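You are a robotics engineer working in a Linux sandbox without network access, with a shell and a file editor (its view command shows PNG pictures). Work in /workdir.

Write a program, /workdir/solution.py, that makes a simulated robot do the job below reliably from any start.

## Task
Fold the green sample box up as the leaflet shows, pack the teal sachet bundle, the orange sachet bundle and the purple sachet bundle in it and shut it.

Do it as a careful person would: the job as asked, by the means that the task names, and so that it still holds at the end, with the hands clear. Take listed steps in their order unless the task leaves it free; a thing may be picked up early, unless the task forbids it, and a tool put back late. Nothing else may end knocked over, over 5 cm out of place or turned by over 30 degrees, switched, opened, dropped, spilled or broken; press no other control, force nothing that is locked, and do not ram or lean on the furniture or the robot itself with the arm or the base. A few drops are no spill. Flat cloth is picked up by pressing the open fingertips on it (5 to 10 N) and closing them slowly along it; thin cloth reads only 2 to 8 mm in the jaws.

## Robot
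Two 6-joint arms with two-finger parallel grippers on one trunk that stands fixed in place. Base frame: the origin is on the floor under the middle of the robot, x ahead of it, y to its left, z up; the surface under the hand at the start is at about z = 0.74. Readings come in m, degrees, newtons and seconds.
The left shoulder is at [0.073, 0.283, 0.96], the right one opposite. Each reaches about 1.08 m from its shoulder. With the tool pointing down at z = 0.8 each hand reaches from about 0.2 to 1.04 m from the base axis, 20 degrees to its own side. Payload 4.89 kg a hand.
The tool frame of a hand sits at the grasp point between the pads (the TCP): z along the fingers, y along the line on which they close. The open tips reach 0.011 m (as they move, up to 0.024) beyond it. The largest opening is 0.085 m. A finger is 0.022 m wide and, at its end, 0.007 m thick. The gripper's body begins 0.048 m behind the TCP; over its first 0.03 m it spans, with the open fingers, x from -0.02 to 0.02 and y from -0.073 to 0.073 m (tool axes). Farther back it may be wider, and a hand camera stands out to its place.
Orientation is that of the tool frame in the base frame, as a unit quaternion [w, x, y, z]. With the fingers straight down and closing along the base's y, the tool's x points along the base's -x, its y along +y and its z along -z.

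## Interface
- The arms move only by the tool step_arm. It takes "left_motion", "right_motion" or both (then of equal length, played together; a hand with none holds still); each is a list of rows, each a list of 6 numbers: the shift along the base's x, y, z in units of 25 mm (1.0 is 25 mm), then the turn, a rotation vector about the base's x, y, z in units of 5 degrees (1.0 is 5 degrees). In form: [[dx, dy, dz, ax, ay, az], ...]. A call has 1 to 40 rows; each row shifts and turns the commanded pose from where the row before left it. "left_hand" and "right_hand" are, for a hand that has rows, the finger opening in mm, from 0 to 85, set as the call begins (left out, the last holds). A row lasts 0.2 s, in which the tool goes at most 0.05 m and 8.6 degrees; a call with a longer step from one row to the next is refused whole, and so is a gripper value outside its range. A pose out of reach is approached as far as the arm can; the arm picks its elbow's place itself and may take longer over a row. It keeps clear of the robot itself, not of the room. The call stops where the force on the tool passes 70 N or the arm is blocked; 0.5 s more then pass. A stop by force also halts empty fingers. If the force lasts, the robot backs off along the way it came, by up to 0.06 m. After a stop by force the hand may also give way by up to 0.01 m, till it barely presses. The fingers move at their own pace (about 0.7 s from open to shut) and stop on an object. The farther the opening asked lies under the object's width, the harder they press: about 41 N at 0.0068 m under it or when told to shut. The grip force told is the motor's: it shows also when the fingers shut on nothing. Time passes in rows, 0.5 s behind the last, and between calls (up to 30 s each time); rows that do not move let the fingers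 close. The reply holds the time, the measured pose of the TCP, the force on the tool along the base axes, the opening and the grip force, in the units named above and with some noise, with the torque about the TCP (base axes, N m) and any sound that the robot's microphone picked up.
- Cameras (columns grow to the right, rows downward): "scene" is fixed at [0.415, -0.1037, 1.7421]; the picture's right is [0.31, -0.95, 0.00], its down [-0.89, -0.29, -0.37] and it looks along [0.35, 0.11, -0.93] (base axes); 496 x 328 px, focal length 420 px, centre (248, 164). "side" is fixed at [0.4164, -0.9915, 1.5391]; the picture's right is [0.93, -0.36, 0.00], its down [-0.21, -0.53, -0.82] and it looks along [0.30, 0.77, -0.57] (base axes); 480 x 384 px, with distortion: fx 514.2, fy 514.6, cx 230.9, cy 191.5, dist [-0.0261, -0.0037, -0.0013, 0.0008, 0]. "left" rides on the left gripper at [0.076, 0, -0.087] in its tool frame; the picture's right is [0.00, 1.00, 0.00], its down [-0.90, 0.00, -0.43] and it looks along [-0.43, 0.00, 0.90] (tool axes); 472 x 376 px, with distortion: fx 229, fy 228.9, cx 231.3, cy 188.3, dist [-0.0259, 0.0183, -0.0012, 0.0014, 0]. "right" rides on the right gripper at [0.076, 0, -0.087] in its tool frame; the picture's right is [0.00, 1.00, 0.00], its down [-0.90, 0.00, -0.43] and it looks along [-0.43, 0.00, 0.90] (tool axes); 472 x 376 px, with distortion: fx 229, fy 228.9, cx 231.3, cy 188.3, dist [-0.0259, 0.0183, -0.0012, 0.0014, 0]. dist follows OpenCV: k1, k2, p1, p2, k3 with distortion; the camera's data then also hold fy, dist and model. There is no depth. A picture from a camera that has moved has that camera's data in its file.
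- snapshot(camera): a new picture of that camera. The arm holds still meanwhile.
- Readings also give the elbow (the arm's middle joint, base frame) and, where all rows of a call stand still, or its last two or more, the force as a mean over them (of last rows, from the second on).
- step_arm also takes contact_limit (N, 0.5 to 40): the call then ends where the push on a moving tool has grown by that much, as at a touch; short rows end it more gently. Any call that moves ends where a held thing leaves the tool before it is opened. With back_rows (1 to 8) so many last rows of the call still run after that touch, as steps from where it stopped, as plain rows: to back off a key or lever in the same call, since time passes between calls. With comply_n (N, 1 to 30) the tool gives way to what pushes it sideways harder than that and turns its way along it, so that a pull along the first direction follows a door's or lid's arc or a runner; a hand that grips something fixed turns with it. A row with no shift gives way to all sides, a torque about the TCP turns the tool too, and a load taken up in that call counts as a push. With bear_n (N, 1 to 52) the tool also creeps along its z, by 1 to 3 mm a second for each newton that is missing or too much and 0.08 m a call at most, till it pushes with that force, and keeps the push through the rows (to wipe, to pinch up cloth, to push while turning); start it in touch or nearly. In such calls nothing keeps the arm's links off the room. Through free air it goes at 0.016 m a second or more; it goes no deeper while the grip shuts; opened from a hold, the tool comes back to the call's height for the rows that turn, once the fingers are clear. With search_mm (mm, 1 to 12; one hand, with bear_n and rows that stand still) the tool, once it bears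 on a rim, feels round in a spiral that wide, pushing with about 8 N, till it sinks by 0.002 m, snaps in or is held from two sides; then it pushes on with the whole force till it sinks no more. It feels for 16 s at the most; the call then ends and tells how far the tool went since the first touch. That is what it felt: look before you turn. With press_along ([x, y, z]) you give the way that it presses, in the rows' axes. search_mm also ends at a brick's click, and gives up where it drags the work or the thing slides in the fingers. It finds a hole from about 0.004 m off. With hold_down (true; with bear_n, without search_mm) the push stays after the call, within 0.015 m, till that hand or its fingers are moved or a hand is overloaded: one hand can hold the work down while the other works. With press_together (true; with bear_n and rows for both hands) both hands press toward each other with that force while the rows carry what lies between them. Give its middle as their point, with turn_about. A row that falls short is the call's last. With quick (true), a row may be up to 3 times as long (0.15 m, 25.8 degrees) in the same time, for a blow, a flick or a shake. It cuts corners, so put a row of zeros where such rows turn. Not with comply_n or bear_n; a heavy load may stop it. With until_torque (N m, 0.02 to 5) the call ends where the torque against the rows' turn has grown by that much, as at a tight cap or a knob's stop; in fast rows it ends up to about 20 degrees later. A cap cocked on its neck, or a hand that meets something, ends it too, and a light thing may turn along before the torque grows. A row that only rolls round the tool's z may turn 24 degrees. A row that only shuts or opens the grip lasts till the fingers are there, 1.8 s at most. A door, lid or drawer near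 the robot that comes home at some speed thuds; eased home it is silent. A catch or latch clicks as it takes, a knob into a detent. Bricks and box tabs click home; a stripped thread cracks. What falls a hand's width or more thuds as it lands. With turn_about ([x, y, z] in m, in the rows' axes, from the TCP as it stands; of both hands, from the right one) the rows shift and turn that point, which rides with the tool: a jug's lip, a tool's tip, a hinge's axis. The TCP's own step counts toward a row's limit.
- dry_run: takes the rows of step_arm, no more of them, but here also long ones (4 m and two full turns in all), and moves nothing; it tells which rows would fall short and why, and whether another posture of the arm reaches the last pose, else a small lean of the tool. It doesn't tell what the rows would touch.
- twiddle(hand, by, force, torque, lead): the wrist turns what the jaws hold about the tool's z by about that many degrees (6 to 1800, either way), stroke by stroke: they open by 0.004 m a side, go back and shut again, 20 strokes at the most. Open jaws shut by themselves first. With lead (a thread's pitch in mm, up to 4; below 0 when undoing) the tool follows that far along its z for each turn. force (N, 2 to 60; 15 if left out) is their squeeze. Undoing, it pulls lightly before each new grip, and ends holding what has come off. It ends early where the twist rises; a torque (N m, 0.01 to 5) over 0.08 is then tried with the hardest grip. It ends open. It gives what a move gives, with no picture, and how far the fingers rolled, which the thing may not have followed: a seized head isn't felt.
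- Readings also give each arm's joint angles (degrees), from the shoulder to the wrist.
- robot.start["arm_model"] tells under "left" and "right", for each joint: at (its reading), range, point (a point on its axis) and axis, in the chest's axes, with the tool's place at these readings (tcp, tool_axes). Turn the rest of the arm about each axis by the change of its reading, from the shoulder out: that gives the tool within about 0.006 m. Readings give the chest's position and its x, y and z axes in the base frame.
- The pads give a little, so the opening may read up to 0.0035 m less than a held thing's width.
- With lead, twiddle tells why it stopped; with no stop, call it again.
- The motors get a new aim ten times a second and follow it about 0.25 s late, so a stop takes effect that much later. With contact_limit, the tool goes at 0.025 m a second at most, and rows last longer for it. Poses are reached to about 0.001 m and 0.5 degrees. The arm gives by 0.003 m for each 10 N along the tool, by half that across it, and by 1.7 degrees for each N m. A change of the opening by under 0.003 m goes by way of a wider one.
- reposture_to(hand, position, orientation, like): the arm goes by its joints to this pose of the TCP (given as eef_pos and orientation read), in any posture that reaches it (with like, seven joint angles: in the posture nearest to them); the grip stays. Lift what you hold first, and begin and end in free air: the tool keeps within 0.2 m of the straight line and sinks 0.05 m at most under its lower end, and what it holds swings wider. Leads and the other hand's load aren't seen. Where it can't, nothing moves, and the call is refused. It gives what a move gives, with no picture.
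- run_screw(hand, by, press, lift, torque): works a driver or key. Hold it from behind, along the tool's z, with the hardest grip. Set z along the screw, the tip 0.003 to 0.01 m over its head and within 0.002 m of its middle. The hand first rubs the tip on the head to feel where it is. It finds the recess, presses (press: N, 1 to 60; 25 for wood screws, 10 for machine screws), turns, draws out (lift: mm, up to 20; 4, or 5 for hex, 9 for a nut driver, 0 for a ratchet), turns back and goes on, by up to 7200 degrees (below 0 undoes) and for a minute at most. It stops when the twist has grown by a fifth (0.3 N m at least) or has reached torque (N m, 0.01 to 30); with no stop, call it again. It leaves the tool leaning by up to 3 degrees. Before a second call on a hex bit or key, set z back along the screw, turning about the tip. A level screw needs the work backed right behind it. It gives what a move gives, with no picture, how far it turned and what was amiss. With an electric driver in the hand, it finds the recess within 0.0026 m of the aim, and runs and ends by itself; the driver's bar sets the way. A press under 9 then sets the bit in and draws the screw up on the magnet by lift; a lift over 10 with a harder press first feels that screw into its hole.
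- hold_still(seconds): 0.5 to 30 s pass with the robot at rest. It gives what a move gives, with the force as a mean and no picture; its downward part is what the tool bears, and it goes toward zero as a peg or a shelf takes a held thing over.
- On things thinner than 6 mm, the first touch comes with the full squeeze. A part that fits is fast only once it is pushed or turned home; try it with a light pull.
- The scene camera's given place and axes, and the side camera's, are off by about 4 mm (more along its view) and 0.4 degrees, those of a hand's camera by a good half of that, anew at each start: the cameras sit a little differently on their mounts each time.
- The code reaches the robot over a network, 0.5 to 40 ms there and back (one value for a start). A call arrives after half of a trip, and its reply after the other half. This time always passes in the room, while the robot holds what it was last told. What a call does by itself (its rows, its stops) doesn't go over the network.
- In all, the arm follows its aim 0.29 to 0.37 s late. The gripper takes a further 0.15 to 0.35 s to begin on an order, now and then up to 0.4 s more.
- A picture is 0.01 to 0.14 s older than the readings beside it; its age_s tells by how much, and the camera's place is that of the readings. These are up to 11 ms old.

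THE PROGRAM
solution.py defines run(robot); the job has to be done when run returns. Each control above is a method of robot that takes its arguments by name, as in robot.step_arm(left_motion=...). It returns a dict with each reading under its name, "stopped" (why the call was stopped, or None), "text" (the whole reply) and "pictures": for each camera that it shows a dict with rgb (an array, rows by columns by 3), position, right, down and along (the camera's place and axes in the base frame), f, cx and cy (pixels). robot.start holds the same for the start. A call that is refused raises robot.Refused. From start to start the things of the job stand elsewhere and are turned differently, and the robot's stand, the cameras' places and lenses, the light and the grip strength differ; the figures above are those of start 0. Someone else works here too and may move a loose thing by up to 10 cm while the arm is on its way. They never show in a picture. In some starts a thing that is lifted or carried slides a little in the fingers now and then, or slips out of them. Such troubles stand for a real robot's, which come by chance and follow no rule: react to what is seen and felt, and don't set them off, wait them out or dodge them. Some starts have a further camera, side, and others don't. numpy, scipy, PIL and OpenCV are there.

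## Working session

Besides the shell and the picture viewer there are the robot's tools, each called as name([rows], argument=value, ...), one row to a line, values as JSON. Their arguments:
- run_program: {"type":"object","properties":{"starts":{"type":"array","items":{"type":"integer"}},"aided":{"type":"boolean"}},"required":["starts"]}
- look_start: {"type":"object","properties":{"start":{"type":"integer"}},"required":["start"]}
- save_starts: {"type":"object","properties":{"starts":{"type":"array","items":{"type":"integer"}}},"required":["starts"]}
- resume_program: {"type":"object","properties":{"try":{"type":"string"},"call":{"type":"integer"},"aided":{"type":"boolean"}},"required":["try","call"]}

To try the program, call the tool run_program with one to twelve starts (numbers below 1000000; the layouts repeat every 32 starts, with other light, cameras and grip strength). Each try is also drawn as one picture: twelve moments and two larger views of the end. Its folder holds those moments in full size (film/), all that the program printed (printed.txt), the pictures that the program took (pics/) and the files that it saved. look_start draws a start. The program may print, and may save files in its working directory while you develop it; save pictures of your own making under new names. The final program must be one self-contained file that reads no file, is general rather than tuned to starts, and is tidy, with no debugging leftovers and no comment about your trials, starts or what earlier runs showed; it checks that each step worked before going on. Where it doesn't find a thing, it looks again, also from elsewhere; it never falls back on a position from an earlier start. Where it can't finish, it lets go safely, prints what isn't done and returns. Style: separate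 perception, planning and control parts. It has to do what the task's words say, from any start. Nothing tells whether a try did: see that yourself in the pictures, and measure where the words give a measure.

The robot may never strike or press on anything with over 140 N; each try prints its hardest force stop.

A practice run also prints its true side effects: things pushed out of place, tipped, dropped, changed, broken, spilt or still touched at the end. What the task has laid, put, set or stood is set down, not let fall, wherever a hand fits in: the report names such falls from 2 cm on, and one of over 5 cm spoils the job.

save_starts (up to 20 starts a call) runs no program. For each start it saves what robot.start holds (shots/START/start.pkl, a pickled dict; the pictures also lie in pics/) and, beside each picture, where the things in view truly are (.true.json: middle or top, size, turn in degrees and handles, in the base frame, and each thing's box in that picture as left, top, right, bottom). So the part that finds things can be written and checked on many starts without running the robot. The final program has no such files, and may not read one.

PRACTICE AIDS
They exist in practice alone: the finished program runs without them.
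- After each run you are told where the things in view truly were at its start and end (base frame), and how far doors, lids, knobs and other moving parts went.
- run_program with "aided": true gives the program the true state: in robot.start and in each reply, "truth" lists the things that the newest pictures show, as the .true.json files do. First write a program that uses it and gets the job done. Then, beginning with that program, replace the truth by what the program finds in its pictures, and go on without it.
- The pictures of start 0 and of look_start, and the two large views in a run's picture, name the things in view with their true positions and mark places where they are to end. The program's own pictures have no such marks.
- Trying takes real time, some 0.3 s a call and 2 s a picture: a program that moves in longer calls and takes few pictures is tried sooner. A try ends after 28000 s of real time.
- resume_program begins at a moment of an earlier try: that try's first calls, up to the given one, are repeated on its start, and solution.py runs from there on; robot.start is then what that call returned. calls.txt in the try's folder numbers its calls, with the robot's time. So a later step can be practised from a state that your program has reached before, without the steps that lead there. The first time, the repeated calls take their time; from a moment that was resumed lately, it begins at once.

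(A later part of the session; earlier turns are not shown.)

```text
truly, at the end (base frame, m): green sample box middle [0.72, -0.037, 0.741], turned -90.0 degrees; teal sachet bundle middle [0.726, 0.02, 0.754], turned 0.0 degrees; green sample box inside top [0.724, -0.037, 0.743], turned -90.0 degrees; orange sachet bundle middle [0.721, -0.096, 0.754], turned -180.0 degrees; purple sachet bundle middle [0.725, -0.038, 0.754], turned -179.0 degrees; green sample box right wall top middle [0.721, -0.142, 0.797], turned to 90.1 degrees (shut 90.0, open 0.0); green sample box left wall top middle [0.719, 0.068, 0.797], turned to 90.5 degrees (shut 90.0, open 0.0); green sample box right lid wing middle [0.723, -0.135, 0.774], turned to 88.9 degrees (shut 90.0, open 0.0); green sample box left lid wing middle [0.721, 0.06, 0.774], turned to 88.9 degrees (shut 90.0, open 0.0); green sample box right outer wall middle [0.721, -0.146, 0.769], turned to 89.5 degrees (shut 90.0, open 0.0); green sample box right front ear middle [0.689, -0.143, 0.77], turned to 89.4 degrees (shut 90.0, open 0.0); green sample box right inner wall middle [0.721, -0.139, 0.77], turned to 89.1 degrees (shut 90.0, open 0.0); green sample box left outer wall middle [0.719, 0.071, 0.769], turned to 89.5 degrees (shut 90.0, open 0.0); green sample box left front ear middle [0.687, 0.068, 0.77], turned to 89.4 degrees (shut 90.0, open 0.0); green sample box left inner wall middle [0.719, 0.064, 0.77], turned to 88.8 degrees (shut 90.0, open 0.0); green sample box left back ear middle [0.748, 0.068, 0.768], turned to 89.4 degrees (shut 90.0, open 0.0)
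truly, parts that move: green sample box right inner wall turns from 90 (shut) to 0 (open) degrees: -0 at the start, -0 to 109.1 on the way, 89.1 at the end; green sample box right wall top turns from 90 (shut) to 0 (open) degrees: -0 at the start, -0.1 to 99.3 on the way, 90.1 at the end; green sample box tuck flap turns from 90 (shut) to 0 (open) degrees: -0 at the start, -0 to 121 on the way, 86 at the end; green sample box left lid wing turns from 90 (shut) to 0 (open) degrees: 0 at the start, 0 to 149.2 on the way, 88.9 at the end; green sample box right outer wall turns from 90 (shut) to 0 (open) degrees: -0 at the start, -1.1 to 90.5 on the way, 89.5 at the end; green sample box lid turns from 90 (shut) to 0 (open) degrees: -0 at the start, -17.4 to 93.2 on the way, 93.1 at the end; green sample box right back ear turns from 90 (shut) to 0 (open) degrees: 0 at the start, -70.9 to 146.8 on the way, 89.4 at the end; green sample box right front ear turns from 90 (shut) to 0 (open) degrees: -0 at the start, -5 to 151 on the way, 89.4 at the end
   edge 626.0 {'teal': (array([908., 222.]), array([-2.,  3.])), 'orange': (array([916., 366.]), array([2., 6.])), 'purple': (array([ 818., -370.]), array([ 3., -2.]))}
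The box is folded, packed and shut.

start 12: the program ran to its end; ended at 830 s after 420 calls; force stops 0; side effects: none; picture: runs/061_start12/film.png
truly, at the start (base frame, m): green sample box middle [0.866, -0.057, 0.741], turned 98.0 degrees; teal sachet bundle middle [0.739, 0.205, 0.751], turned 176.0 degrees; green sample box inside top [0.862, -0.058, 0.743], turned 98.0 degrees; orange sachet bundle middle [1.051, 0.052, 0.751], turned 165.0 degrees; purple sachet bundle middle [0.897, -0.356, 0.751], turned 61.0 degrees; green sample box right lid wing middle [0.694, 0.038, 0.741], turned to 0.0 degrees (shut 90.0, open 0.0); green sample box right inner wall middle [0.84, 0.138, 0.741], turned to -0.0 degrees (shut 90.0, open 0.0); green sample box left lid wing middle [0.725, -0.194, 0.741], turned to 0.0 degrees (shut 90.0, open 0.0); green sample box right back ear middle [0.772, 0.059, 0.741], turned to 0.0 degrees (shut 90.0, open 0.0); green sample box right wall top middle [0.844, 0.108, 0.741], turned to -0.0 degrees (shut 90.0, open 0.0); green sample box left back ear middle [0.805, -0.194, 0.741], turned to 0.0 degrees (shut 90.0, open 0.0); green sample box right outer wall middle [0.848, 0.078, 0.741], turned to -0.0 degrees (shut 90.0, open 0.0); green sample box tuck flap middle [0.637, -0.088, 0.741], turned to -0.0 degrees (shut 90.0, open 0.0); green sample box left inner wall middle [0.892, -0.252, 0.741], turned to 0.0 degrees (shut 90.0, open 0.0); green sample box left wall top middle [0.888, -0.223, 0.741], turned to -0.0 degrees (shut 90.0, open 0.0); green sample box lid middle [0.71, -0.078, 0.741], turned to -0.0 degrees (shut 90.0, open 0.0)
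truly, at the end (base frame, m): green sample box middle [0.749, -0.035, 0.741], turned -89.0 degrees; teal sachet bundle middle [0.751, 0.024, 0.754], turned -180.0 degrees; green sample box inside top [0.753, -0.035, 0.743], turned -89.0 degrees; orange sachet bundle middle [0.754, -0.094, 0.754], turned -179.0 degrees; purple sachet bundle middle [0.755, -0.038, 0.754], turned 0.0 degrees; green sample box right wall top middle [0.75, -0.141, 0.797], turned to 88.0 degrees (shut 90.0, open 0.0); green sample box left wall top middle [0.748, 0.07, 0.797], turned to 89.5 degrees (shut 90.0, open 0.0); green sample box right lid wing middle [0.75, -0.133, 0.786], turned to 88.5 degrees (shut 90.0, open 0.0); green sample box left lid wing middle [0.749, 0.062, 0.786], turned to 88.5 degrees (shut 90.0, open 0.0); green sample box right outer wall middle [0.75, -0.144, 0.769], turned to 89.4 degrees (shut 90.0, open 0.0); green sample box right inner wall middle [0.75, -0.137, 0.77], turned to 91.2 degrees (shut 90.0, open 0.0); green sample box right front ear middle [0.718, -0.141, 0.77], turned to 89.4 degrees (shut 90.0, open 0.0); green sample box left outer wall middle [0.748, 0.073, 0.769], turned to 89.4 degrees (shut 90.0, open 0.0); green sample box left inner wall middle [0.748, 0.066, 0.77], turned to 89.7 degrees (shut 90.0, open 0.0); green sample box left front ear middle [0.716, 0.07, 0.77], turned to 89.4 degrees (shut 90.0, open 0.0); green sample box right back ear middle [0.78, -0.14, 0.769], turned to 89.4 degrees (shut 90.0, open 0.0)
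truly, parts that move: green sample box right lid wing turns from 90 (shut) to 0 (open) degrees: 0 at the start, 0 to 148.3 on the way, 88.5 at the end; green sample box right inner wall turns from 90 (shut) to 0 (open) degrees: -0 at the start, -0 to 109 on the way, 91.2 at the end; green sample box left lid wing turns from 90 (shut) to 0 (open) degrees: 0 at the start, 0 to 152 on the way, 88.5 at the end; green sample box right back ear turns from 90 (shut) to 0 (open) degrees: 0 at the start, -69.2 to 144.5 on the way, 89.4 at the end; green sample box right wall top turns from 90 (shut) to 0 (open) degrees: -0 at the start, -0 to 98.5 on the way, 88 at the end; green sample box left back ear turns from 90 (shut) to 0 (open) degrees: 0 at the start, -69.2 to 147.4 on the way, 89.4 at the end; green sample box right outer wall turns from 90 (shut) to 0 (open) degrees: -0 at the start, -1 to 90.4 on the way, 89.4 at the end; green sample box tuck flap turns from 90 (shut) to 0 (open) degrees: -0 at the start, -0 to 127 on the way, 92.2 at the end
   edge 678.0 {'teal': (array([742., 205.]), array([3., 0.])), 'orange': (array([1057.,   50.]), array([ 6., -2.])), 'purple': (array([ 896., -361.]), array([-1., -5.]))}
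The box is folded, packed and shut.

start 9: the program ran to its end; ended at 778 s after 405 calls; force stops 0; side effects: none; picture: runs/061_start9/film.png
truly, at the start (base frame, m): green sample box middle [0.744, -0.015, 0.741], turned -107.0 degrees; teal sachet bundle middle [0.742, 0.294, 0.751], turned 138.0 degrees; green sample box inside top [0.748, -0.016, 0.743], turned -107.0 degrees; orange sachet bundle middle [1.002, 0.347, 0.751], turned 84.0 degrees; purple sachet bundle middle [0.852, -0.275, 0.751], turned 39.0 degrees; green sample box right inner wall middle [0.688, -0.204, 0.741], turned to 0.0 degrees (shut 90.0, open 0.0); green sample box right wall top middle [0.697, -0.175, 0.741], turned to 0.0 degrees (shut 90.0, open 0.0); green sample box right front ear middle [0.633, -0.115, 0.741], turned to -0.0 degrees (shut 90.0, open 0.0); green sample box left front ear middle [0.706, 0.129, 0.741], turned to -0.0 degrees (shut 90.0, open 0.0); green sample box right outer wall middle [0.705, -0.145, 0.741], turned to -0.0 degrees (shut 90.0, open 0.0); green sample box left inner wall middle [0.8, 0.174, 0.741], turned to 0.0 degrees (shut 90.0, open 0.0); green sample box left wall top middle [0.792, 0.145, 0.741], turned to -0.0 degrees (shut 90.0, open 0.0); green sample box right back ear middle [0.782, -0.159, 0.741], turned to 0.0 degrees (shut 90.0, open 0.0); green sample box left outer wall middle [0.783, 0.115, 0.741], turned to -0.0 degrees (shut 90.0, open 0.0); green sample box front wall middle [0.669, 0.007, 0.741], turned to 0.0 degrees (shut 90.0, open 0.0); green sample box right lid wing middle [0.861, -0.172, 0.741], turned to 0.0 degrees (shut 90.0, open 0.0)
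truly, at the end (base frame, m): green sample box middle [0.67, -0.036, 0.741], turned -91.0 degrees; teal sachet bundle middle [0.669, 0.023, 0.754], turned 178.0 degrees; green sample box inside top [0.674, -0.036, 0.743], turned -91.0 degrees; orange sachet bundle middle [0.677, -0.094, 0.754], turned 2.0 degrees; purple sachet bundle middle [0.677, -0.033, 0.754], turned 0.0 degrees; green sample box right wall top middle [0.669, -0.141, 0.797], turned to 89.4 degrees (shut 90.0, open 0.0); green sample box left wall top middle [0.671, 0.07, 0.797], turned to 90.2 degrees (shut 90.0, open 0.0); green sample box left lid wing middle [0.674, 0.062, 0.774], turned to 88.9 degrees (shut 90.0, open 0.0); green sample box right lid wing middle [0.672, -0.133, 0.774], turned to 88.9 degrees (shut 90.0, open 0.0); green sample box left front ear middle [0.639, 0.07, 0.77], turned to 89.4 degrees (shut 90.0, open 0.0); green sample box right outer wall middle [0.669, -0.144, 0.769], turned to 89.5 degrees (shut 90.0, open 0.0); green sample box left outer wall middle [0.671, 0.073, 0.769], turned to 89.5 degrees (shut 90.0, open 0.0); green sample box right front ear middle [0.637, -0.14, 0.77], turned to 89.4 degrees (shut 90.0, open 0.0); green sample box right inner wall middle [0.669, -0.137, 0.77], turned to 89.8 degrees (shut 90.0, open 0.0); green sample box left inner wall middle [0.671, 0.066, 0.77], turned to 89.1 degrees (shut 90.0, open 0.0); green sample box right back ear middle [0.698, -0.141, 0.768], turned to 89.4 degrees (shut 90.0, open 0.0)
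truly, parts that move: green sample box right inner wall turns from 90 (shut) to 0 (open) degrees: 0 at the start, 0 to 108.3 on the way, 89.8 at the end; green sample box right wall top turns from 90 (shut) to 0 (open) degrees: 0 at the start, 0 to 99.5 on the way, 89.4 at the end; green sample box right front ear turns from 90 (shut) to 0 (open) degrees: -0 at the start, -4.8 to 149.8 on the way, 89.4 at the end; green sample box left front ear turns from 90 (shut) to 0 (open) degrees: -0 at the start, -4.8 to 144.9 on the way, 89.4 at the end; green sample box right outer wall turns from 90 (shut) to 0 (open) degrees: -0 at the start, -0.1 to 90.4 on the way, 89.5 at the end; green sample box left inner wall turns from 90 (shut) to 0 (open) degrees: 0 at the start, 0 to 110.2 on the way, 89.1 at the end; green sample box left wall top turns from 90 (shut) to 0 (open) degrees: -0 at the start, -0.9 to 99 on the way, 90.2 at the end; green sample box right back ear turns from 90 (shut) to 0 (open) degrees: 0 at the start, -71.6 to 150 on the way, 89.4 at the end
   edge 578.0 {'teal': (array([743., 293.]), array([ 1., -1.])), 'orange': (array([1001.,  345.]), array([-1., -2.])), 'purple': (array([ 851., -276.]), array([-1., -1.]))}
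pack: the teal bundle is not in the fingers
The box is folded, packed and shut.

start 15: the program ran to its end; ended at 816 s after 410 calls; force stops 0; side effects: none; picture: runs/061_start15/film.png
truly, at the start (base frame, m): green sample box middle [0.858, -0.135, 0.741], turned 119.0 degrees; teal sachet bundle middle [0.807, 0.205, 0.751], turned -75.0 degrees; green sample box inside top [0.855, -0.137, 0.743], turned 119.0 degrees; orange sachet bundle middle [0.823, 0.313, 0.751], turned 137.0 degrees; purple sachet bundle middle [0.864, -0.352, 0.751], turned 105.0 degrees; green sample box tuck flap middle [0.657, -0.248, 0.741], turned to -0.0 degrees (shut 90.0, open 0.0); green sample box lid middle [0.722, -0.211, 0.741], turned to -0.0 degrees (shut 90.0, open 0.0); green sample box right lid wing middle [0.664, -0.11, 0.741], turned to 0.0 degrees (shut 90.0, open 0.0); green sample box left lid wing middle [0.778, -0.314, 0.741], turned to 0.0 degrees (shut 90.0, open 0.0); green sample box right inner wall middle [0.762, 0.037, 0.741], turned to 0.0 degrees (shut 90.0, open 0.0); green sample box back wall middle [0.789, -0.174, 0.741], turned to -0.0 degrees (shut 90.0, open 0.0); green sample box right wall top middle [0.776, 0.011, 0.741], turned to 0.0 degrees (shut 90.0, open 0.0); green sample box right back ear middle [0.728, -0.062, 0.741], turned to 0.0 degrees (shut 90.0, open 0.0); green sample box left back ear middle [0.853, -0.284, 0.741], turned to 0.0 degrees (shut 90.0, open 0.0); green sample box right outer wall middle [0.792, -0.016, 0.741], turned to -0.0 degrees (shut 90.0, open 0.0)
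truly, at the end (base frame, m): green sample box middle [0.659, -0.033, 0.741], turned -90.0 degrees; teal sachet bundle middle [0.665, 0.025, 0.754], turned -3.0 degrees; green sample box inside top [0.663, -0.033, 0.743], turned -90.0 degrees; orange sachet bundle middle [0.66, -0.091, 0.754], turned -178.0 degrees; purple sachet bundle middle [0.656, -0.034, 0.754], turned -179.0 degrees; green sample box right wall top middle [0.66, -0.138, 0.797], turned to 90.3 degrees (shut 90.0, open 0.0); green sample box left wall top middle [0.659, 0.072, 0.797], turned to 90.4 degrees (shut 90.0, open 0.0); green sample box right lid wing middle [0.663, -0.13, 0.774], turned to 88.9 degrees (shut 90.0, open 0.0); green sample box left lid wing middle [0.662, 0.064, 0.774], turned to 88.9 degrees (shut 90.0, open 0.0); green sample box right outer wall middle [0.66, -0.141, 0.769], turned to 89.5 degrees (shut 90.0, open 0.0); green sample box right front ear middle [0.629, -0.138, 0.77], turned to 89.4 degrees (shut 90.0, open 0.0); green sample box right inner wall middle [0.66, -0.134, 0.77], turned to 88.9 degrees (shut 90.0, open 0.0); green sample box left outer wall middle [0.659, 0.076, 0.769], turned to 89.5 degrees (shut 90.0, open 0.0); green sample box left front ear middle [0.627, 0.072, 0.77], turned to 89.4 degrees (shut 90.0, open 0.0); green sample box left inner wall middle [0.659, 0.068, 0.77], turned to 88.8 degrees (shut 90.0, open 0.0); green sample box right back ear middle [0.69, -0.138, 0.768], turned to 89.4 degrees (shut 90.0, open 0.0)
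truly, parts that move: green sample box tuck flap turns from 90 (shut) to 0 (open) degrees: -0 at the start, -0 to 121.7 on the way, 85.3 at the end; green sample box lid turns from 90 (shut) to 0 (open) degrees: -0 at the start, -21.6 to 93.8 on the way, 93.8 at the end; green sample box right lid wing turns from 90 (shut) to 0 (open) degrees: 0 at the start, 0 to 147.4 on the way, 88.9 at the end; green sample box left lid wing turns from 90 (shut) to 0 (open) degrees: 0 at the start, 0 to 148.5 on the way, 88.9 at the end; green sample box right inner wall turns from 90 (shut) to 0 (open) degrees: 0 at the start, 0 to 109.5 on the way, 88.9 at the end; green sample box back wall turns from 90 (shut) to 0 (open) degrees: -0 at the start, -0 to 161.6 on the way, 88.9 at the end; green sample box right wall top turns from 90 (shut) to 0 (open) degrees: 0 at the start, 0 to 99.3 on the way, 90.3 at the end; green sample box right back ear turns from 90 (shut) to 0 (open) degrees: 0 at the start, -75.1 to 144.8 on the way, 89.4 at the end
   edge 578.0 {'teal': (array([806., 208.]), array([-1.,  3.])), 'orange': (array([826., 315.]), array([3., 2.])), 'purple': (array([ 867., -355.]), array([ 3., -3.]))}
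The box is folded, packed and shut.

start 17: the program ran to its end; ended at 809 s after 409 calls; force stops 0; side effects: none; picture: runs/061_start17/film.png
truly, at the start (base frame, m): green sample box middle [0.876, -0.028, 0.741], turned 99.0 degrees; teal sachet bundle middle [0.969, 0.37, 0.751], turned -29.0 degrees; green sample box inside top [0.872, -0.029, 0.743], turned 99.0 degrees; orange sachet bundle middle [0.712, 0.174, 0.751], turned 18.0 degrees; purple sachet bundle middle [0.827, -0.42, 0.751], turned -151.0 degrees; green sample box left lid wing middle [0.738, -0.167, 0.741], turned to 0.0 degrees (shut 90.0, open 0.0); green sample box left back ear middle [0.819, -0.166, 0.741], turned to 0.0 degrees (shut 90.0, open 0.0); green sample box tuck flap middle [0.648, -0.063, 0.741], turned to 0.0 degrees (shut 90.0, open 0.0); green sample box lid middle [0.721, -0.052, 0.741], turned to -0.0 degrees (shut 90.0, open 0.0); green sample box left inner wall middle [0.906, -0.223, 0.741], turned to 0.0 degrees (shut 90.0, open 0.0); green sample box left wall top middle [0.901, -0.193, 0.741], turned to -0.0 degrees (shut 90.0, open 0.0); green sample box left outer wall middle [0.897, -0.163, 0.741], turned to -0.0 degrees (shut 90.0, open 0.0); green sample box back wall middle [0.798, -0.04, 0.741], turned to -0.0 degrees (shut 90.0, open 0.0); green sample box left front ear middle [0.972, -0.142, 0.741], turned to -0.0 degrees (shut 90.0, open 0.0); green sample box right lid wing middle [0.703, 0.064, 0.741], turned to 0.0 degrees (shut 90.0, open 0.0); green sample box right back ear middle [0.78, 0.086, 0.741], turned to 0.0 degrees (shut 90.0, open 0.0)
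truly, at the end (base frame, m): green sample box middle [0.711, -0.03, 0.741], turned -91.0 degrees; teal sachet bundle middle [0.718, 0.026, 0.754], turned -4.0 degrees; green sample box inside top [0.715, -0.03, 0.743], turned -91.0 degrees; orange sachet bundle middle [0.717, -0.088, 0.754], turned 5.0 degrees; purple sachet bundle middle [0.715, -0.027, 0.754], turned 178.0 degrees; green sample box left wall top middle [0.713, 0.075, 0.797], turned to 89.7 degrees (shut 90.0, open 0.0); green sample box right wall top middle [0.709, -0.135, 0.797], turned to 88.3 degrees (shut 90.0, open 0.0); green sample box left lid wing middle [0.713, 0.067, 0.774], turned to 88.9 degrees (shut 90.0, open 0.0); green sample box right lid wing middle [0.71, -0.127, 0.774], turned to 88.9 degrees (shut 90.0, open 0.0); green sample box left outer wall middle [0.713, 0.079, 0.769], turned to 89.5 degrees (shut 90.0, open 0.0); green sample box left inner wall middle [0.713, 0.071, 0.77], turned to 89.5 degrees (shut 90.0, open 0.0); green sample box right outer wall middle [0.709, -0.138, 0.769], turned to 89.5 degrees (shut 90.0, open 0.0); green sample box left front ear middle [0.683, 0.076, 0.768], turned to 89.4 degrees (shut 90.0, open 0.0); green sample box right inner wall middle [0.709, -0.131, 0.77], turned to 90.9 degrees (shut 90.0, open 0.0); green sample box right front ear middle [0.679, -0.134, 0.768], turned to 89.4 degrees (shut 90.0, open 0.0); green sample box left back ear middle [0.741, 0.075, 0.767], turned to 89.4 degrees (shut 90.0, open 0.0)
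truly, parts that move: green sample box left lid wing turns from 90 (shut) to 0 (open) degrees: 0 at the start, 0 to 148.2 on the way, 88.9 at the end; green sample box left back ear turns from 90 (shut) to 0 (open) degrees: 0 at the start, -73.8 to 143.9 on the way, 89.4 at the end; green sample box tuck flap turns from 90 (shut) to 0 (open) degrees: 0 at the start, 0 to 124.9 on the way, 88.3 at the end; green sample box lid turns from 90 (shut) to 0 (open) degrees: -0 at the start, -20.3 to 91.3 on the way, 91.3 at the end; green sample box left inner wall turns from 90 (shut) to 0 (open) degrees: 0 at the start, 0 to 109.9 on the way, 89.5 at the end; green sample box left wall top turns from 90 (shut) to 0 (open) degrees: -0 at the start, -1 to 99.2 on the way, 89.7 at the end; green sample box left outer wall turns from 90 (shut) to 0 (open) degrees: -0 at the start, -0.1 to 90.4 on the way, 89.5 at the end; green sample box back wall turns from 90 (shut) to 0 (open) degrees: -0 at the start, -0.1 to 161.2 on the way, 91.4 at the end
   edge 626.0 {'teal': (array([964., 371.]), array([-5.,  1.])), 'orange': (array([708., 174.]), array([-4.,  0.])), 'purple': (array([ 830., -419.]), array([3., 1.]))}
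park: the orange bundle is not in the fingers
pack: the orange bundle slipped out of the fingers
The box is folded, packed and shut.

start 29: the program ran to its end; ended at 794 s after 398 calls; force stops 0; side effects: none; picture: runs/061_start29/film.png
truly, at the start (base frame, m): green sample box middle [0.858, -0.032, 0.741], turned 116.0 degrees; teal sachet bundle middle [0.913, 0.259, 0.751], turned 56.0 degrees; green sample box inside top [0.854, -0.034, 0.743], turned 116.0 degrees; orange sachet bundle middle [0.718, 0.466, 0.751], turned -119.0 degrees; purple sachet bundle middle [0.797, -0.286, 0.751], turned 130.0 degrees; green sample box tuck flap middle [0.651, -0.133, 0.741], turned to -0.0 degrees (shut 90.0, open 0.0); green sample box lid middle [0.717, -0.101, 0.741], turned to -0.0 degrees (shut 90.0, open 0.0); green sample box left lid wing middle [0.768, -0.206, 0.741], turned to 0.0 degrees (shut 90.0, open 0.0); green sample box right lid wing middle [0.665, 0.004, 0.741], turned to 0.0 degrees (shut 90.0, open 0.0); green sample box right inner wall middle [0.771, 0.145, 0.741], turned to 0.0 degrees (shut 90.0, open 0.0); green sample box back wall middle [0.786, -0.067, 0.741], turned to -0.0 degrees (shut 90.0, open 0.0); green sample box right wall top middle [0.785, 0.118, 0.741], turned to 0.0 degrees (shut 90.0, open 0.0); green sample box left back ear middle [0.844, -0.181, 0.741], turned to 0.0 degrees (shut 90.0, open 0.0); green sample box right outer wall middle [0.798, 0.09, 0.741], turned to -0.0 degrees (shut 90.0, open 0.0); green sample box right back ear middle [0.732, 0.048, 0.741], turned to 0.0 degrees (shut 90.0, open 0.0); green sample box right front ear middle [0.872, 0.116, 0.741], turned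 to -0.0 degrees (shut 90.0, open 0.0)
truly, at the end (base frame, m): green sample box middle [0.655, -0.035, 0.741], turned -89.0 degrees; teal sachet bundle middle [0.666, 0.024, 0.754], turned -2.0 degrees; orange sachet bundle middle [0.656, -0.093, 0.754], turned 180.0 degrees; purple sachet bundle middle [0.661, -0.039, 0.754], turned 179.0 degrees; green sample box left wall top middle [0.654, 0.07, 0.796], turned to 90.9 degrees (shut 90.0, open 0.0); green sample box right wall top middle [0.656, -0.14, 0.796], turned to 91.4 degrees (shut 90.0, open 0.0); green sample box left lid wing middle [0.657, 0.062, 0.774], turned to 88.9 degrees (shut 90.0, open 0.0); green sample box right lid wing middle [0.659, -0.132, 0.774], turned to 88.9 degrees (shut 90.0, open 0.0); green sample box left outer wall middle [0.654, 0.073, 0.769], turned to 89.5 degrees (shut 90.0, open 0.0); green sample box left inner wall middle [0.654, 0.066, 0.77], turned to 88.3 degrees (shut 90.0, open 0.0); green sample box right outer wall middle [0.656, -0.144, 0.769], turned to 89.5 degrees (shut 90.0, open 0.0); green sample box left front ear middle [0.622, 0.07, 0.77], turned to 89.4 degrees (shut 90.0, open 0.0); green sample box right front ear middle [0.624, -0.141, 0.77], turned to 89.4 degrees (shut 90.0, open 0.0); green sample box right inner wall middle [0.656, -0.137, 0.77], turned to 87.9 degrees (shut 90.0, open 0.0); green sample box left back ear middle [0.684, 0.07, 0.768], turned to 89.4 degrees (shut 90.0, open 0.0); green sample box right back ear middle [0.685, -0.14, 0.768], turned to 89.4 degrees (shut 90.0, open 0.0)
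truly, parts that move: green sample box tuck flap turns from 90 (shut) to 0 (open) degrees: -0 at the start, -0.3 to 121.2 on the way, 85.9 at the end; green sample box lid turns from 90 (shut) to 0 (open) degrees: -0 at the start, -20.9 to 93.3 on the way, 93.3 at the end; green sample box left lid wing turns from 90 (shut) to 0 (open) degrees: 0 at the start, 0 to 146.4 on the way, 88.9 at the end; green sample box right lid wing turns from 90 (shut) to 0 (open) degrees: 0 at the start, -1.4 to 145.3 on the way, 88.9 at the end; green sample box right inner wall turns from 90 (shut) to 0 (open) degrees: 0 at the start, 0 to 109.5 on the way, 87.9 at the end; green sample box back wall turns from 90 (shut) to 0 (open) degrees: -0 at the start, -0 to 161.2 on the way, 89.4 at the end; green sample box right wall top turns from 90 (shut) to 0 (open) degrees: 0 at the start, 0 to 98.5 on the way, 91.4 at the end; green sample box left back ear turns from 90 (shut) to 0 (open) degrees: 0 at the start, -73.7 to 146.3 on the way, 89.4 at the end
   edge 578.0 {'teal': (array([910., 258.]), array([-3., -1.])), 'orange': (array([718., 471.]), array([0., 5.])), 'purple': (array([ 798., -289.]), array([ 1., -3.]))}
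   !!!! OFF []
The box is folded, packed and shut.

start 1: the program ran to its end; ended at 704 s after 364 calls; force stops 0; side effects: none; picture: runs/061_start1/film.png
truly, at the start (base frame, m): green sample box middle [0.722, -0.048, 0.741], turned -81.0 degrees; teal sachet bundle middle [0.781, 0.33, 0.751], turned -62.0 degrees; green sample box inside top [0.726, -0.048, 0.743], turned -81.0 degrees; orange sachet bundle middle [0.866, 0.218, 0.751], turned -179.0 degrees; purple sachet bundle middle [0.883, -0.323, 0.751], turned 21.0 degrees; green sample box left inner wall middle [0.692, 0.146, 0.741], turned to 0.0 degrees (shut 90.0, open 0.0); green sample box right front ear middle [0.665, -0.186, 0.741], turned to -0.0 degrees (shut 90.0, open 0.0); green sample box left wall top middle [0.696, 0.117, 0.741], turned to -0.0 degrees (shut 90.0, open 0.0); green sample box left outer wall middle [0.701, 0.086, 0.741], turned to -0.0 degrees (shut 90.0, open 0.0); green sample box left front ear middle [0.626, 0.066, 0.741], turned to -0.0 degrees (shut 90.0, open 0.0); green sample box right wall top middle [0.748, -0.213, 0.741], turned to -0.0 degrees (shut 90.0, open 0.0); green sample box right inner wall middle [0.752, -0.243, 0.741], turned to 0.0 degrees (shut 90.0, open 0.0); green sample box right outer wall middle [0.743, -0.183, 0.741], turned to -0.0 degrees (shut 90.0, open 0.0); green sample box front wall middle [0.644, -0.06, 0.741], turned to 0.0 degrees (shut 90.0, open 0.0); green sample box left back ear middle [0.779, 0.09, 0.741], turned to 0.0 degrees (shut 90.0, open 0.0); green sample box left lid wing middle [0.859, 0.091, 0.741], turned to 0.0 degrees (shut 90.0, open 0.0)
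truly, at the end (base frame, m): green sample box middle [0.702, -0.036, 0.741], turned -91.0 degrees; teal sachet bundle middle [0.708, 0.023, 0.754], turned -1.0 degrees; green sample box inside top [0.706, -0.036, 0.743], turned -91.0 degrees; orange sachet bundle middle [0.703, -0.095, 0.754], turned 180.0 degrees; purple sachet bundle middle [0.707, -0.039, 0.754], turned -1.0 degrees; green sample box right wall top middle [0.701, -0.141, 0.796], turned to 91.3 degrees (shut 90.0, open 0.0); green sample box left wall top middle [0.703, 0.07, 0.796], turned to 91.8 degrees (shut 90.0, open 0.0); green sample box right lid wing middle [0.703, -0.133, 0.774], turned to 88.9 degrees (shut 90.0, open 0.0); green sample box left lid wing middle [0.704, 0.062, 0.774], turned to 88.9 degrees (shut 90.0, open 0.0); green sample box right outer wall middle [0.701, -0.144, 0.769], turned to 89.5 degrees (shut 90.0, open 0.0); green sample box left outer wall middle [0.703, 0.073, 0.769], turned to 89.5 degrees (shut 90.0, open 0.0); green sample box right inner wall middle [0.701, -0.137, 0.77], turned to 87.9 degrees (shut 90.0, open 0.0); green sample box right front ear middle [0.669, -0.141, 0.77], turned to 89.4 degrees (shut 90.0, open 0.0); green sample box left front ear middle [0.671, 0.07, 0.77], turned to 89.4 degrees (shut 90.0, open 0.0); green sample box left inner wall middle [0.703, 0.066, 0.77], turned to 87.4 degrees (shut 90.0, open 0.0); green sample box right back ear middle [0.73, -0.141, 0.767], turned to 89.4 degrees (shut 90.0, open 0.0)
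truly, parts that move: green sample box left inner wall turns from 90 (shut) to 0 (open) degrees: 0 at the start, 0 to 109.8 on the way, 87.4 at the end; green sample box right front ear turns from 90 (shut) to 0 (open) degrees: -0 at the start, -6.5 to 149.6 on the way, 89.4 at the end; green sample box left wall top turns from 90 (shut) to 0 (open) degrees: -0 at the start, -1 to 99.4 on the way, 91.8 at the end; green sample box left outer wall turns from 90 (shut) to 0 (open) degrees: -0 at the start, -0.1 to 90.5 on the way, 89.5 at the end; green sample box left front ear turns from 90 (shut) to 0 (open) degrees: -0 at the start, -6.5 to 148.6 on the way, 89.4 at the end; green sample box right wall top turns from 90 (shut) to 0 (open) degrees: -0 at the start, -0 to 98.9 on the way, 91.3 at the end; green sample box right inner wall turns from 90 (shut) to 0 (open) degrees: 0 at the start, 0 to 110.1 on the way, 87.9 at the end; green sample box right outer wall turns from 90 (shut) to 0 (open) degrees: -0 at the start, -0 to 90.4 on the way, 89.5 at the end
   edge 626.0 {'teal': (array([779., 331.]), array([-2.,  1.])), 'orange': (array([869., 218.]), array([3., 0.])), 'purple': (array([ 880., -325.]), array([-3., -2.]))}
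The box is folded, packed and shut.

start 3: the program ran to its end; ended at 735 s after 377 calls; force stops 0; side effects: none; picture: runs/061_start3/film.png
truly, at the start (base frame, m): green sample box middle [0.754, -0.014, 0.741], turned -65.0 degrees; teal sachet bundle middle [0.778, 0.306, 0.751], turned -166.0 degrees; green sample box inside top [0.757, -0.012, 0.743], turned -65.0 degrees; orange sachet bundle middle [0.9, 0.257, 0.751], turned -47.0 degrees; purple sachet bundle middle [0.664, -0.253, 0.751], turned -149.0 degrees; green sample box left inner wall middle [0.669, 0.164, 0.741], turned to 0.0 degrees (shut 90.0, open 0.0); green sample box left wall top middle [0.682, 0.137, 0.741], turned to -0.0 degrees (shut 90.0, open 0.0); green sample box left outer wall middle [0.695, 0.109, 0.741], turned to -0.0 degrees (shut 90.0, open 0.0); green sample box left front ear middle [0.629, 0.068, 0.741], turned to -0.0 degrees (shut 90.0, open 0.0); green sample box left back ear middle [0.769, 0.135, 0.741], turned to 0.0 degrees (shut 90.0, open 0.0); green sample box front wall middle [0.683, -0.048, 0.741], turned to 0.0 degrees (shut 90.0, open 0.0); green sample box right front ear middle [0.738, -0.162, 0.741], turned to -0.0 degrees (shut 90.0, open 0.0); green sample box left lid wing middle [0.845, 0.159, 0.741], turned to 0.0 degrees (shut 90.0, open 0.0); green sample box right outer wall middle [0.812, -0.137, 0.741], turned to -0.0 degrees (shut 90.0, open 0.0); green sample box right wall top middle [0.825, -0.164, 0.741], turned to 0.0 degrees (shut 90.0, open 0.0); green sample box back wall middle [0.825, 0.02, 0.741], turned to -0.0 degrees (shut 90.0, open 0.0)
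truly, at the end (base frame, m): green sample box middle [0.656, -0.034, 0.741], turned -91.0 degrees; teal sachet bundle middle [0.656, 0.023, 0.754], turned 177.0 degrees; green sample box inside top [0.66, -0.035, 0.743], turned -91.0 degrees; orange sachet bundle middle [0.659, -0.094, 0.754], turned 2.0 degrees; purple sachet bundle middle [0.655, -0.036, 0.754], turned 178.0 degrees; green sample box right wall top middle [0.654, -0.14, 0.797], turned to 89.6 degrees (shut 90.0, open 0.0); green sample box left wall top middle [0.659, 0.071, 0.796], turned to 94.9 degrees (shut 90.0, open 0.0); green sample box right lid wing middle [0.655, -0.132, 0.774], turned to 88.9 degrees (shut 90.0, open 0.0); green sample box left lid wing middle [0.66, 0.063, 0.774], turned to 88.9 degrees (shut 90.0, open 0.0); green sample box right outer wall middle [0.654, -0.143, 0.769], turned to 89.5 degrees (shut 90.0, open 0.0); green sample box right inner wall middle [0.654, -0.136, 0.77], turned to 89.6 degrees (shut 90.0, open 0.0); green sample box left outer wall middle [0.659, 0.074, 0.769], turned to 89.5 degrees (shut 90.0, open 0.0); green sample box left inner wall middle [0.659, 0.067, 0.769], turned to 84.3 degrees (shut 90.0, open 0.0); green sample box left front ear middle [0.63, 0.071, 0.768], turned to 89.4 degrees (shut 90.0, open 0.0); green sample box right front ear middle [0.624, -0.139, 0.768], turned to 89.4 degrees (shut 90.0, open 0.0); green sample box right back ear middle [0.682, -0.14, 0.767], turned to 89.4 degrees (shut 90.0, open 0.0)
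truly, parts that move: green sample box left inner wall turns from 90 (shut) to 0 (open) degrees: 0 at the start, 0 to 109.9 on the way, 84.3 at the end; green sample box left wall top turns from 90 (shut) to 0 (open) degrees: -0 at the start, -1 to 98.9 on the way, 94.9 at the end; green sample box left outer wall turns from 90 (shut) to 0 (open) degrees: -0 at the start, -0.1 to 90.4 on the way, 89.5 at the end; green sample box left front ear turns from 90 (shut) to 0 (open) degrees: -0 at the start, -4.7 to 147.3 on the way, 89.4 at the end; green sample box left back ear turns from 90 (shut) to 0 (open) degrees: 0 at the start, -75.9 to 146.1 on the way, 89.5 at the end; green sample box front wall turns from 90 (shut) to 0 (open) degrees: 0 at the start, -0.3 to 137 on the way, 89.1 at the end; green sample box right front ear turns from 90 (shut) to 0 (open) degrees: -0 at the start, -4.7 to 151.2 on the way, 89.4 at the end; green sample box left lid wing turns from 90 (shut) to 0 (open) degrees: 0 at the start, -0.2 to 148.3 on the way, 88.9 at the end
   edge 578.0 {'teal': (array([780., 308.]), array([2., 2.])), 'orange': (array([897., 258.]), array([-3.,  1.])), 'purple': (array([ 664., -252.]), array([0., 1.]))}
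park: the purple bundle is not in the fingers
The box is folded, packed and shut.
```

```bash
cd /workdir; for s in 12 11 16 29 3; do echo == $s; grep -A14 "flap bent" runs/061_start$s/log.txt | tail -n +3 | cut -c1-200; done
```

```text
== 12
#403 796s touched 0.0 d[-1.  -1.4 -0.5] yaw0 t0 front=87 back=84 lid=-6 flap=60 lw=88 rw=85 FL [-0.8 -0.2 -0.1] FR [ 0.7 -0.7 -0.1] sp75
#404 798s held [ 0.4  2.1 -1.7] d[-1.  -1.4 -0.5] yaw0 t0 front=87 back=84 lid=-6 flap=60 lw=88 rw=85 FL [-0.8 -3.  21.5] FR [0.  0.1 0.1] sp999
#405 804s tipped d[-1.  -1.4 -0.5] yaw0 t0 front=87 back=91 lid=17 flap=86 lw=88 rw=85 FL [ 0.7 -2.7 25.8] FR [-0.5  0.5  6.2] sp75
#406 807s wedged d[-1.  -1.4 -0.5] yaw0 t0 front=87 lid=38 flap=127 lw=88 rw=87 FL [ 0.  -3.5 25.7] FR [-0.7 -3.4  6.2] sp122
#408 811s flap in d[-1.  -0.4 -0.5] yaw0 t0 front=87 lid=65 flap=126 lw=88 rw=88 FL [-1.1 -2.8 24. ] FR [-1.1 -6.1  5.1] sp190
   #409 STOP stopped in row 10 (right hand): the held thing left the tool; the commanded pose is now th
#410 816s released d[-1.   0.6 -0.5] yaw0 t0 front=86 back=87 lid=69 flap=97 lw=88 rw=88 FL [-1.2 -1.5 24.1] FR [-1.  -3.7  2.4] sp134
   #411 STOP stopped in row 3 (left hand): the held thing left the tool; the commanded pose is now the 
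#415 825s down -8.5 d[-1.   2.6 -0.5] yaw1 t0 front=85 back=87 lid=93 flap=85 lw=89 rw=89 FL [-0.   0.   0.1] FR [ 0.2 -1.   5.8] sp134
#420 829S LOOK [750.7 -36.9] -89.6 err[-1.6 -1.7] 0.2 ov0.89 front=89/85? back=87/87? lid=82/83? flap=90/92? lw=90/88 rw=88/88 cpu97
The box is folded, packed and shut.
== 11
#383 798s touched -0.3 d[-0.9 -0.7 -0.5] yaw-0 t0 front=88 back=84 lid=-6 flap=59 lw=86 rw=85 FL [ 1.2 -0.1  1.2] FR [-0.6  0.4 -0.4] sp114
#384 801s held [-0.  -0.  -1.8] d[-0.9 -0.7 -0.5] yaw-0 t0 front=88 back=84 lid=-6 flap=59 lw=86 rw=85 FL [-0.8 -4.1 21.6] FR [-0.1  0.1 -0. ] sp999
#385 807s tipped d[-0.9 -0.7 -0.5] yaw-0 t0 front=88 back=91 lid=19 flap=84 lw=86 rw=85 FL [-0.8 -3.3 24.4] FR [0.9 0.4 6.1] sp114
#386 810s wedged d[-0.9  0.3 -0.5] yaw-0 t0 front=88 lid=40 flap=126 lw=87 rw=87 FL [-0.6 -2.6 24.3] FR [-0.8 -6.   8.4] sp161
#388 813s flap in d[-1.   1.3 -0.5] yaw-0 t0 front=88 lid=69 flap=121 lw=88 rw=88 FL [-0.9 -2.9 25. ] FR [ 0.7 -6.6  3.6] sp226
   #389 STOP stopped in row 10 (right hand): the held thing left the tool; the commanded pose is now th
#390 818s released d[-1.   1.3 -0.5] yaw1 t0 front=85 lid=73 flap=93 lw=88 rw=88 FL [ 0.4 -1.5 24.7] FR [-1.4 -3.   2.7] sp173
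   #391 STOP stopped in row 4 (left hand): the held thing left the tool; the commanded pose is now the 
#395 827s down -8.6 d[-0.1  3.3 -0.5] yaw1 t0 front=85 back=86 lid=97 flap=82 lw=89 rw=89 FL [-0.  -0.1  0.1] FR [-0.  -1.5  5.1] sp173
#400 832S LOOK [710.4 -37.1] -92.0 err[-1.3 -5.5] -0.1 ov0.87 front=82/85? back=90/86? lid=81/97? flap=92/82? lw=87/89 rw=87/89 cpu97
The box is folded, packed and shut.
== 16
#366 696s touched -0.2 d[-1.3 -1.1 -0.5] yaw0 t0 front=86 back=84 lid=-6 flap=58 lw=86 rw=86 FL [-0.4  0.3  0. ] FR [ 0.3 -0.9 -0.1] sp147
#367 699s held [ 0.3  0.6 -1.9] d[-1.3 -1.1 -0.5] yaw0 t0 front=86 back=84 lid=-6 flap=58 lw=86 rw=86 FL [-0.3 -3.1 21. ] FR [ 0.1 -0.2 -0.1] sp999
#368 704s tipped d[-1.3 -1.1 -0.5] yaw0 t0 front=86 back=91 lid=22 flap=81 lw=86 rw=86 FL [-0.7 -1.9 25.2] FR [-0.4 -0.5  6.7] sp147
#369 707s wedged d[-1.3 -1.1 -0.5] yaw0 t0 front=86 lid=46 flap=132 lw=88 rw=88 FL [ 0.4 -3.2 24.7] FR [-0.9 -4.4  5.4] sp194
#371 711s flap in d[-1.3 -0.1 -0.5] yaw0 t0 front=86 lid=72 flap=129 lw=88 rw=88 FL [ 0.4 -3.1 25.1] FR [-0.3 -5.3  2.6] sp263
#372 714s released d[-1.3 -0.1 -0.5] yaw0 t0 front=86 back=90 lid=69 flap=100 lw=88 rw=88 FL [ 1.1 -3.  25.6] FR [ 1.2 -4.5  2.2] sp207
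   #373 STOP stopped in row 3 (left hand): the held thing left the tool; the commanded pose is now the 
#377 723s down -8.3 d[-1.1  2.9 -0.5] yaw0 t0 front=84 back=90 lid=91 flap=88 lw=89 rw=89 FL [-0.2  0.  -0.1] FR [0.3 0.  5.6] sp207
#382 727S LOOK [639.5 -38.9] -86.7 err[-1.  -0.8] 0.2 ov0.90 front=86/84? back=89/90? lid=75/74 flap=95/96? lw=85/88 rw=90/88 cpu68
#385 745s down -1.7 d[-6.  -1.2 -0.5] yaw-0 t0 front=84 back=90 lid=93 flap=87 lw=89 rw=89 FL [-0.1  0.   0.1] FR [1.  0.8 7. ] sp206
#390 749S LOOK [639.9 -34.3] -87.3 err[-1.4 -2.2] 0.3 ov0.90 front=89/84? back=91/90? lid=87/93? flap=92/87? lw=85/89 rw=90/89 cpu73
The box is folded, packed and shut.
== 29
   !!!! OFF []
#370 750s pinched 2.6 d[-0.6 -1.1  4.5] yaw0 t5 front=84 back=84 lid=-8 FL [ 0.  -0.1 -0. ] FR [0.1 0.1 0.2] sp217
#377 757S LOOK [653.9 -34.2] -89.5 err[-0.2 -0.9] 0.0 ov0.82 front=85/84? back=79/84? lid=0/-8 flap=56/61 lw=85/84 rw=86/84 cpu76
#381 764s touched -0.6 d[-0.2 -0.9 -0.5] yaw-0 t0 front=84 back=84 lid=-8 flap=61 lw=84 rw=84 FL [-0.6  1.8  1.1] FR [-0.3  0.   0.4] sp149
#382 766s held [-0.1  0.5 -1.9] d[-0.2 -0.9 -0.5] yaw-0 t0 front=84 back=84 lid=-8 flap=61 lw=84 rw=84 FL [-0.3 -2.6 20.7] FR [-0.  -0.  -0.1] sp999
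#383 771s tipped d[-0.2 -0.9 -0.5] yaw-0 t0 front=84 back=91 lid=20 flap=83 lw=84 rw=84 FL [-0.4 -2.1 24.1] FR [1.1 0.3 2.9] sp149
#384 774s wedged d[-0.2 -0.9 -0.5] yaw-0 t0 front=84 back=91 lid=38 flap=121 lw=87 rw=86 FL [-1.8 -1.7 23.1] FR [ 3.4 -0.9  5.7] sp199
#386 777s flap in d[-0.2 -0.9 -0.5] yaw-0 t0 front=84 lid=64 flap=121 lw=88 rw=88 FL [-1.4 -1.7 23.3] FR [-1.3 -1.4  3. ] sp267
   #387 STOP stopped in row 10 (right hand): the held thing left the tool; the commanded pose is now th
#388 781s released d[-0.2  0.1 -0.5] yaw-0 t0 front=84 back=89 lid=75 flap=95 lw=88 rw=88 FL [-1.7 -2.2 23.8] FR [ 0.8 -4.4  6.8] sp212
   #389 STOP stopped in row 3 (left hand): the held thing left the tool; the commanded pose is now the 
#393 791s down -1.8 d[ 0.8  1.1 -0.5] yaw1 t0 front=84 back=89 lid=93 flap=86 lw=89 rw=89 FL [-0.2  0.1  0. ] FR [0.1 0.9 7.3] sp212
#398 794S LOOK [652.9 -35.5] -89.4 err[-0.5  2.1] -0.1 ov0.89 front=94/84? back=85/89? lid=86/93? flap=92/86? lw=85/89 rw=86/89 cpu84
== 3
#360 703s touched -0.1 d[-1.3  1.5 -0.5] yaw0 t0 front=91 back=84 lid=-6 flap=59 lw=83 rw=85 FL [-0.5  0.6  0.6] FR [ 1.  -0.6  0.4] sp152
#361 705s held [-0.7 -0.1 -1.8] d[-1.3  1.5  0.5] yaw0 t0 front=91 back=84 lid=-6 flap=59 lw=83 rw=85 FL [ 0.5 -2.8 20.5] FR [-0.   0.  -0.1] sp999
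#362 710s tipped d[-1.3  1.5 -0.5] yaw-1 t0 front=91 back=91 lid=20 flap=84 lw=83 rw=85 FL [ 1.4 -3.1 25. ] FR [-1.   1.1  3.5] sp152
#363 714s wedged d[-1.3  1.5 -0.5] yaw-1 t0 front=91 lid=38 flap=119 lw=86 rw=86 FL [ 1.1 -3.6 24.8] FR [ 2.2 -1.6  6.4] sp201
#365 717s flap in d[-1.3  1.5 -0.5] yaw-1 t0 front=91 lid=65 flap=119 lw=88 rw=88 FL [ 1.5 -2.8 25.1] FR [-0.6 -3.5  3.2] sp267
   #366 STOP stopped in row 9 (right hand): the held thing left the tool; the commanded pose is now the
#367 720s released d[-1.4  2.5 -0.5] yaw-1 t0 front=91 lid=73 flap=102 lw=88 rw=88 FL [-0.3 -2.6 25.2] FR [ 1.3 -1.5  4.9] sp214
   #368 STOP stopped in row 3 (left hand): the held thing left the tool; the commanded pose is now the 
#372 731s down -1.6 d[-2.4  2.5 -0.5] yaw0 t0 front=89 back=91 lid=91 flap=88 lw=89 rw=89 FL [-0.  -0.1 -0.1] FR [0.7 0.9 7.7] sp214
#377 734S LOOK [655.5 -36.3] -91.6 err[-2.   0.8] 0.2 ov0.88 front=91/89? back=90/91? lid=83/91? flap=91/88? lw=83/89 rw=89/89 cpu78
The box is folded, packed and shut.
```

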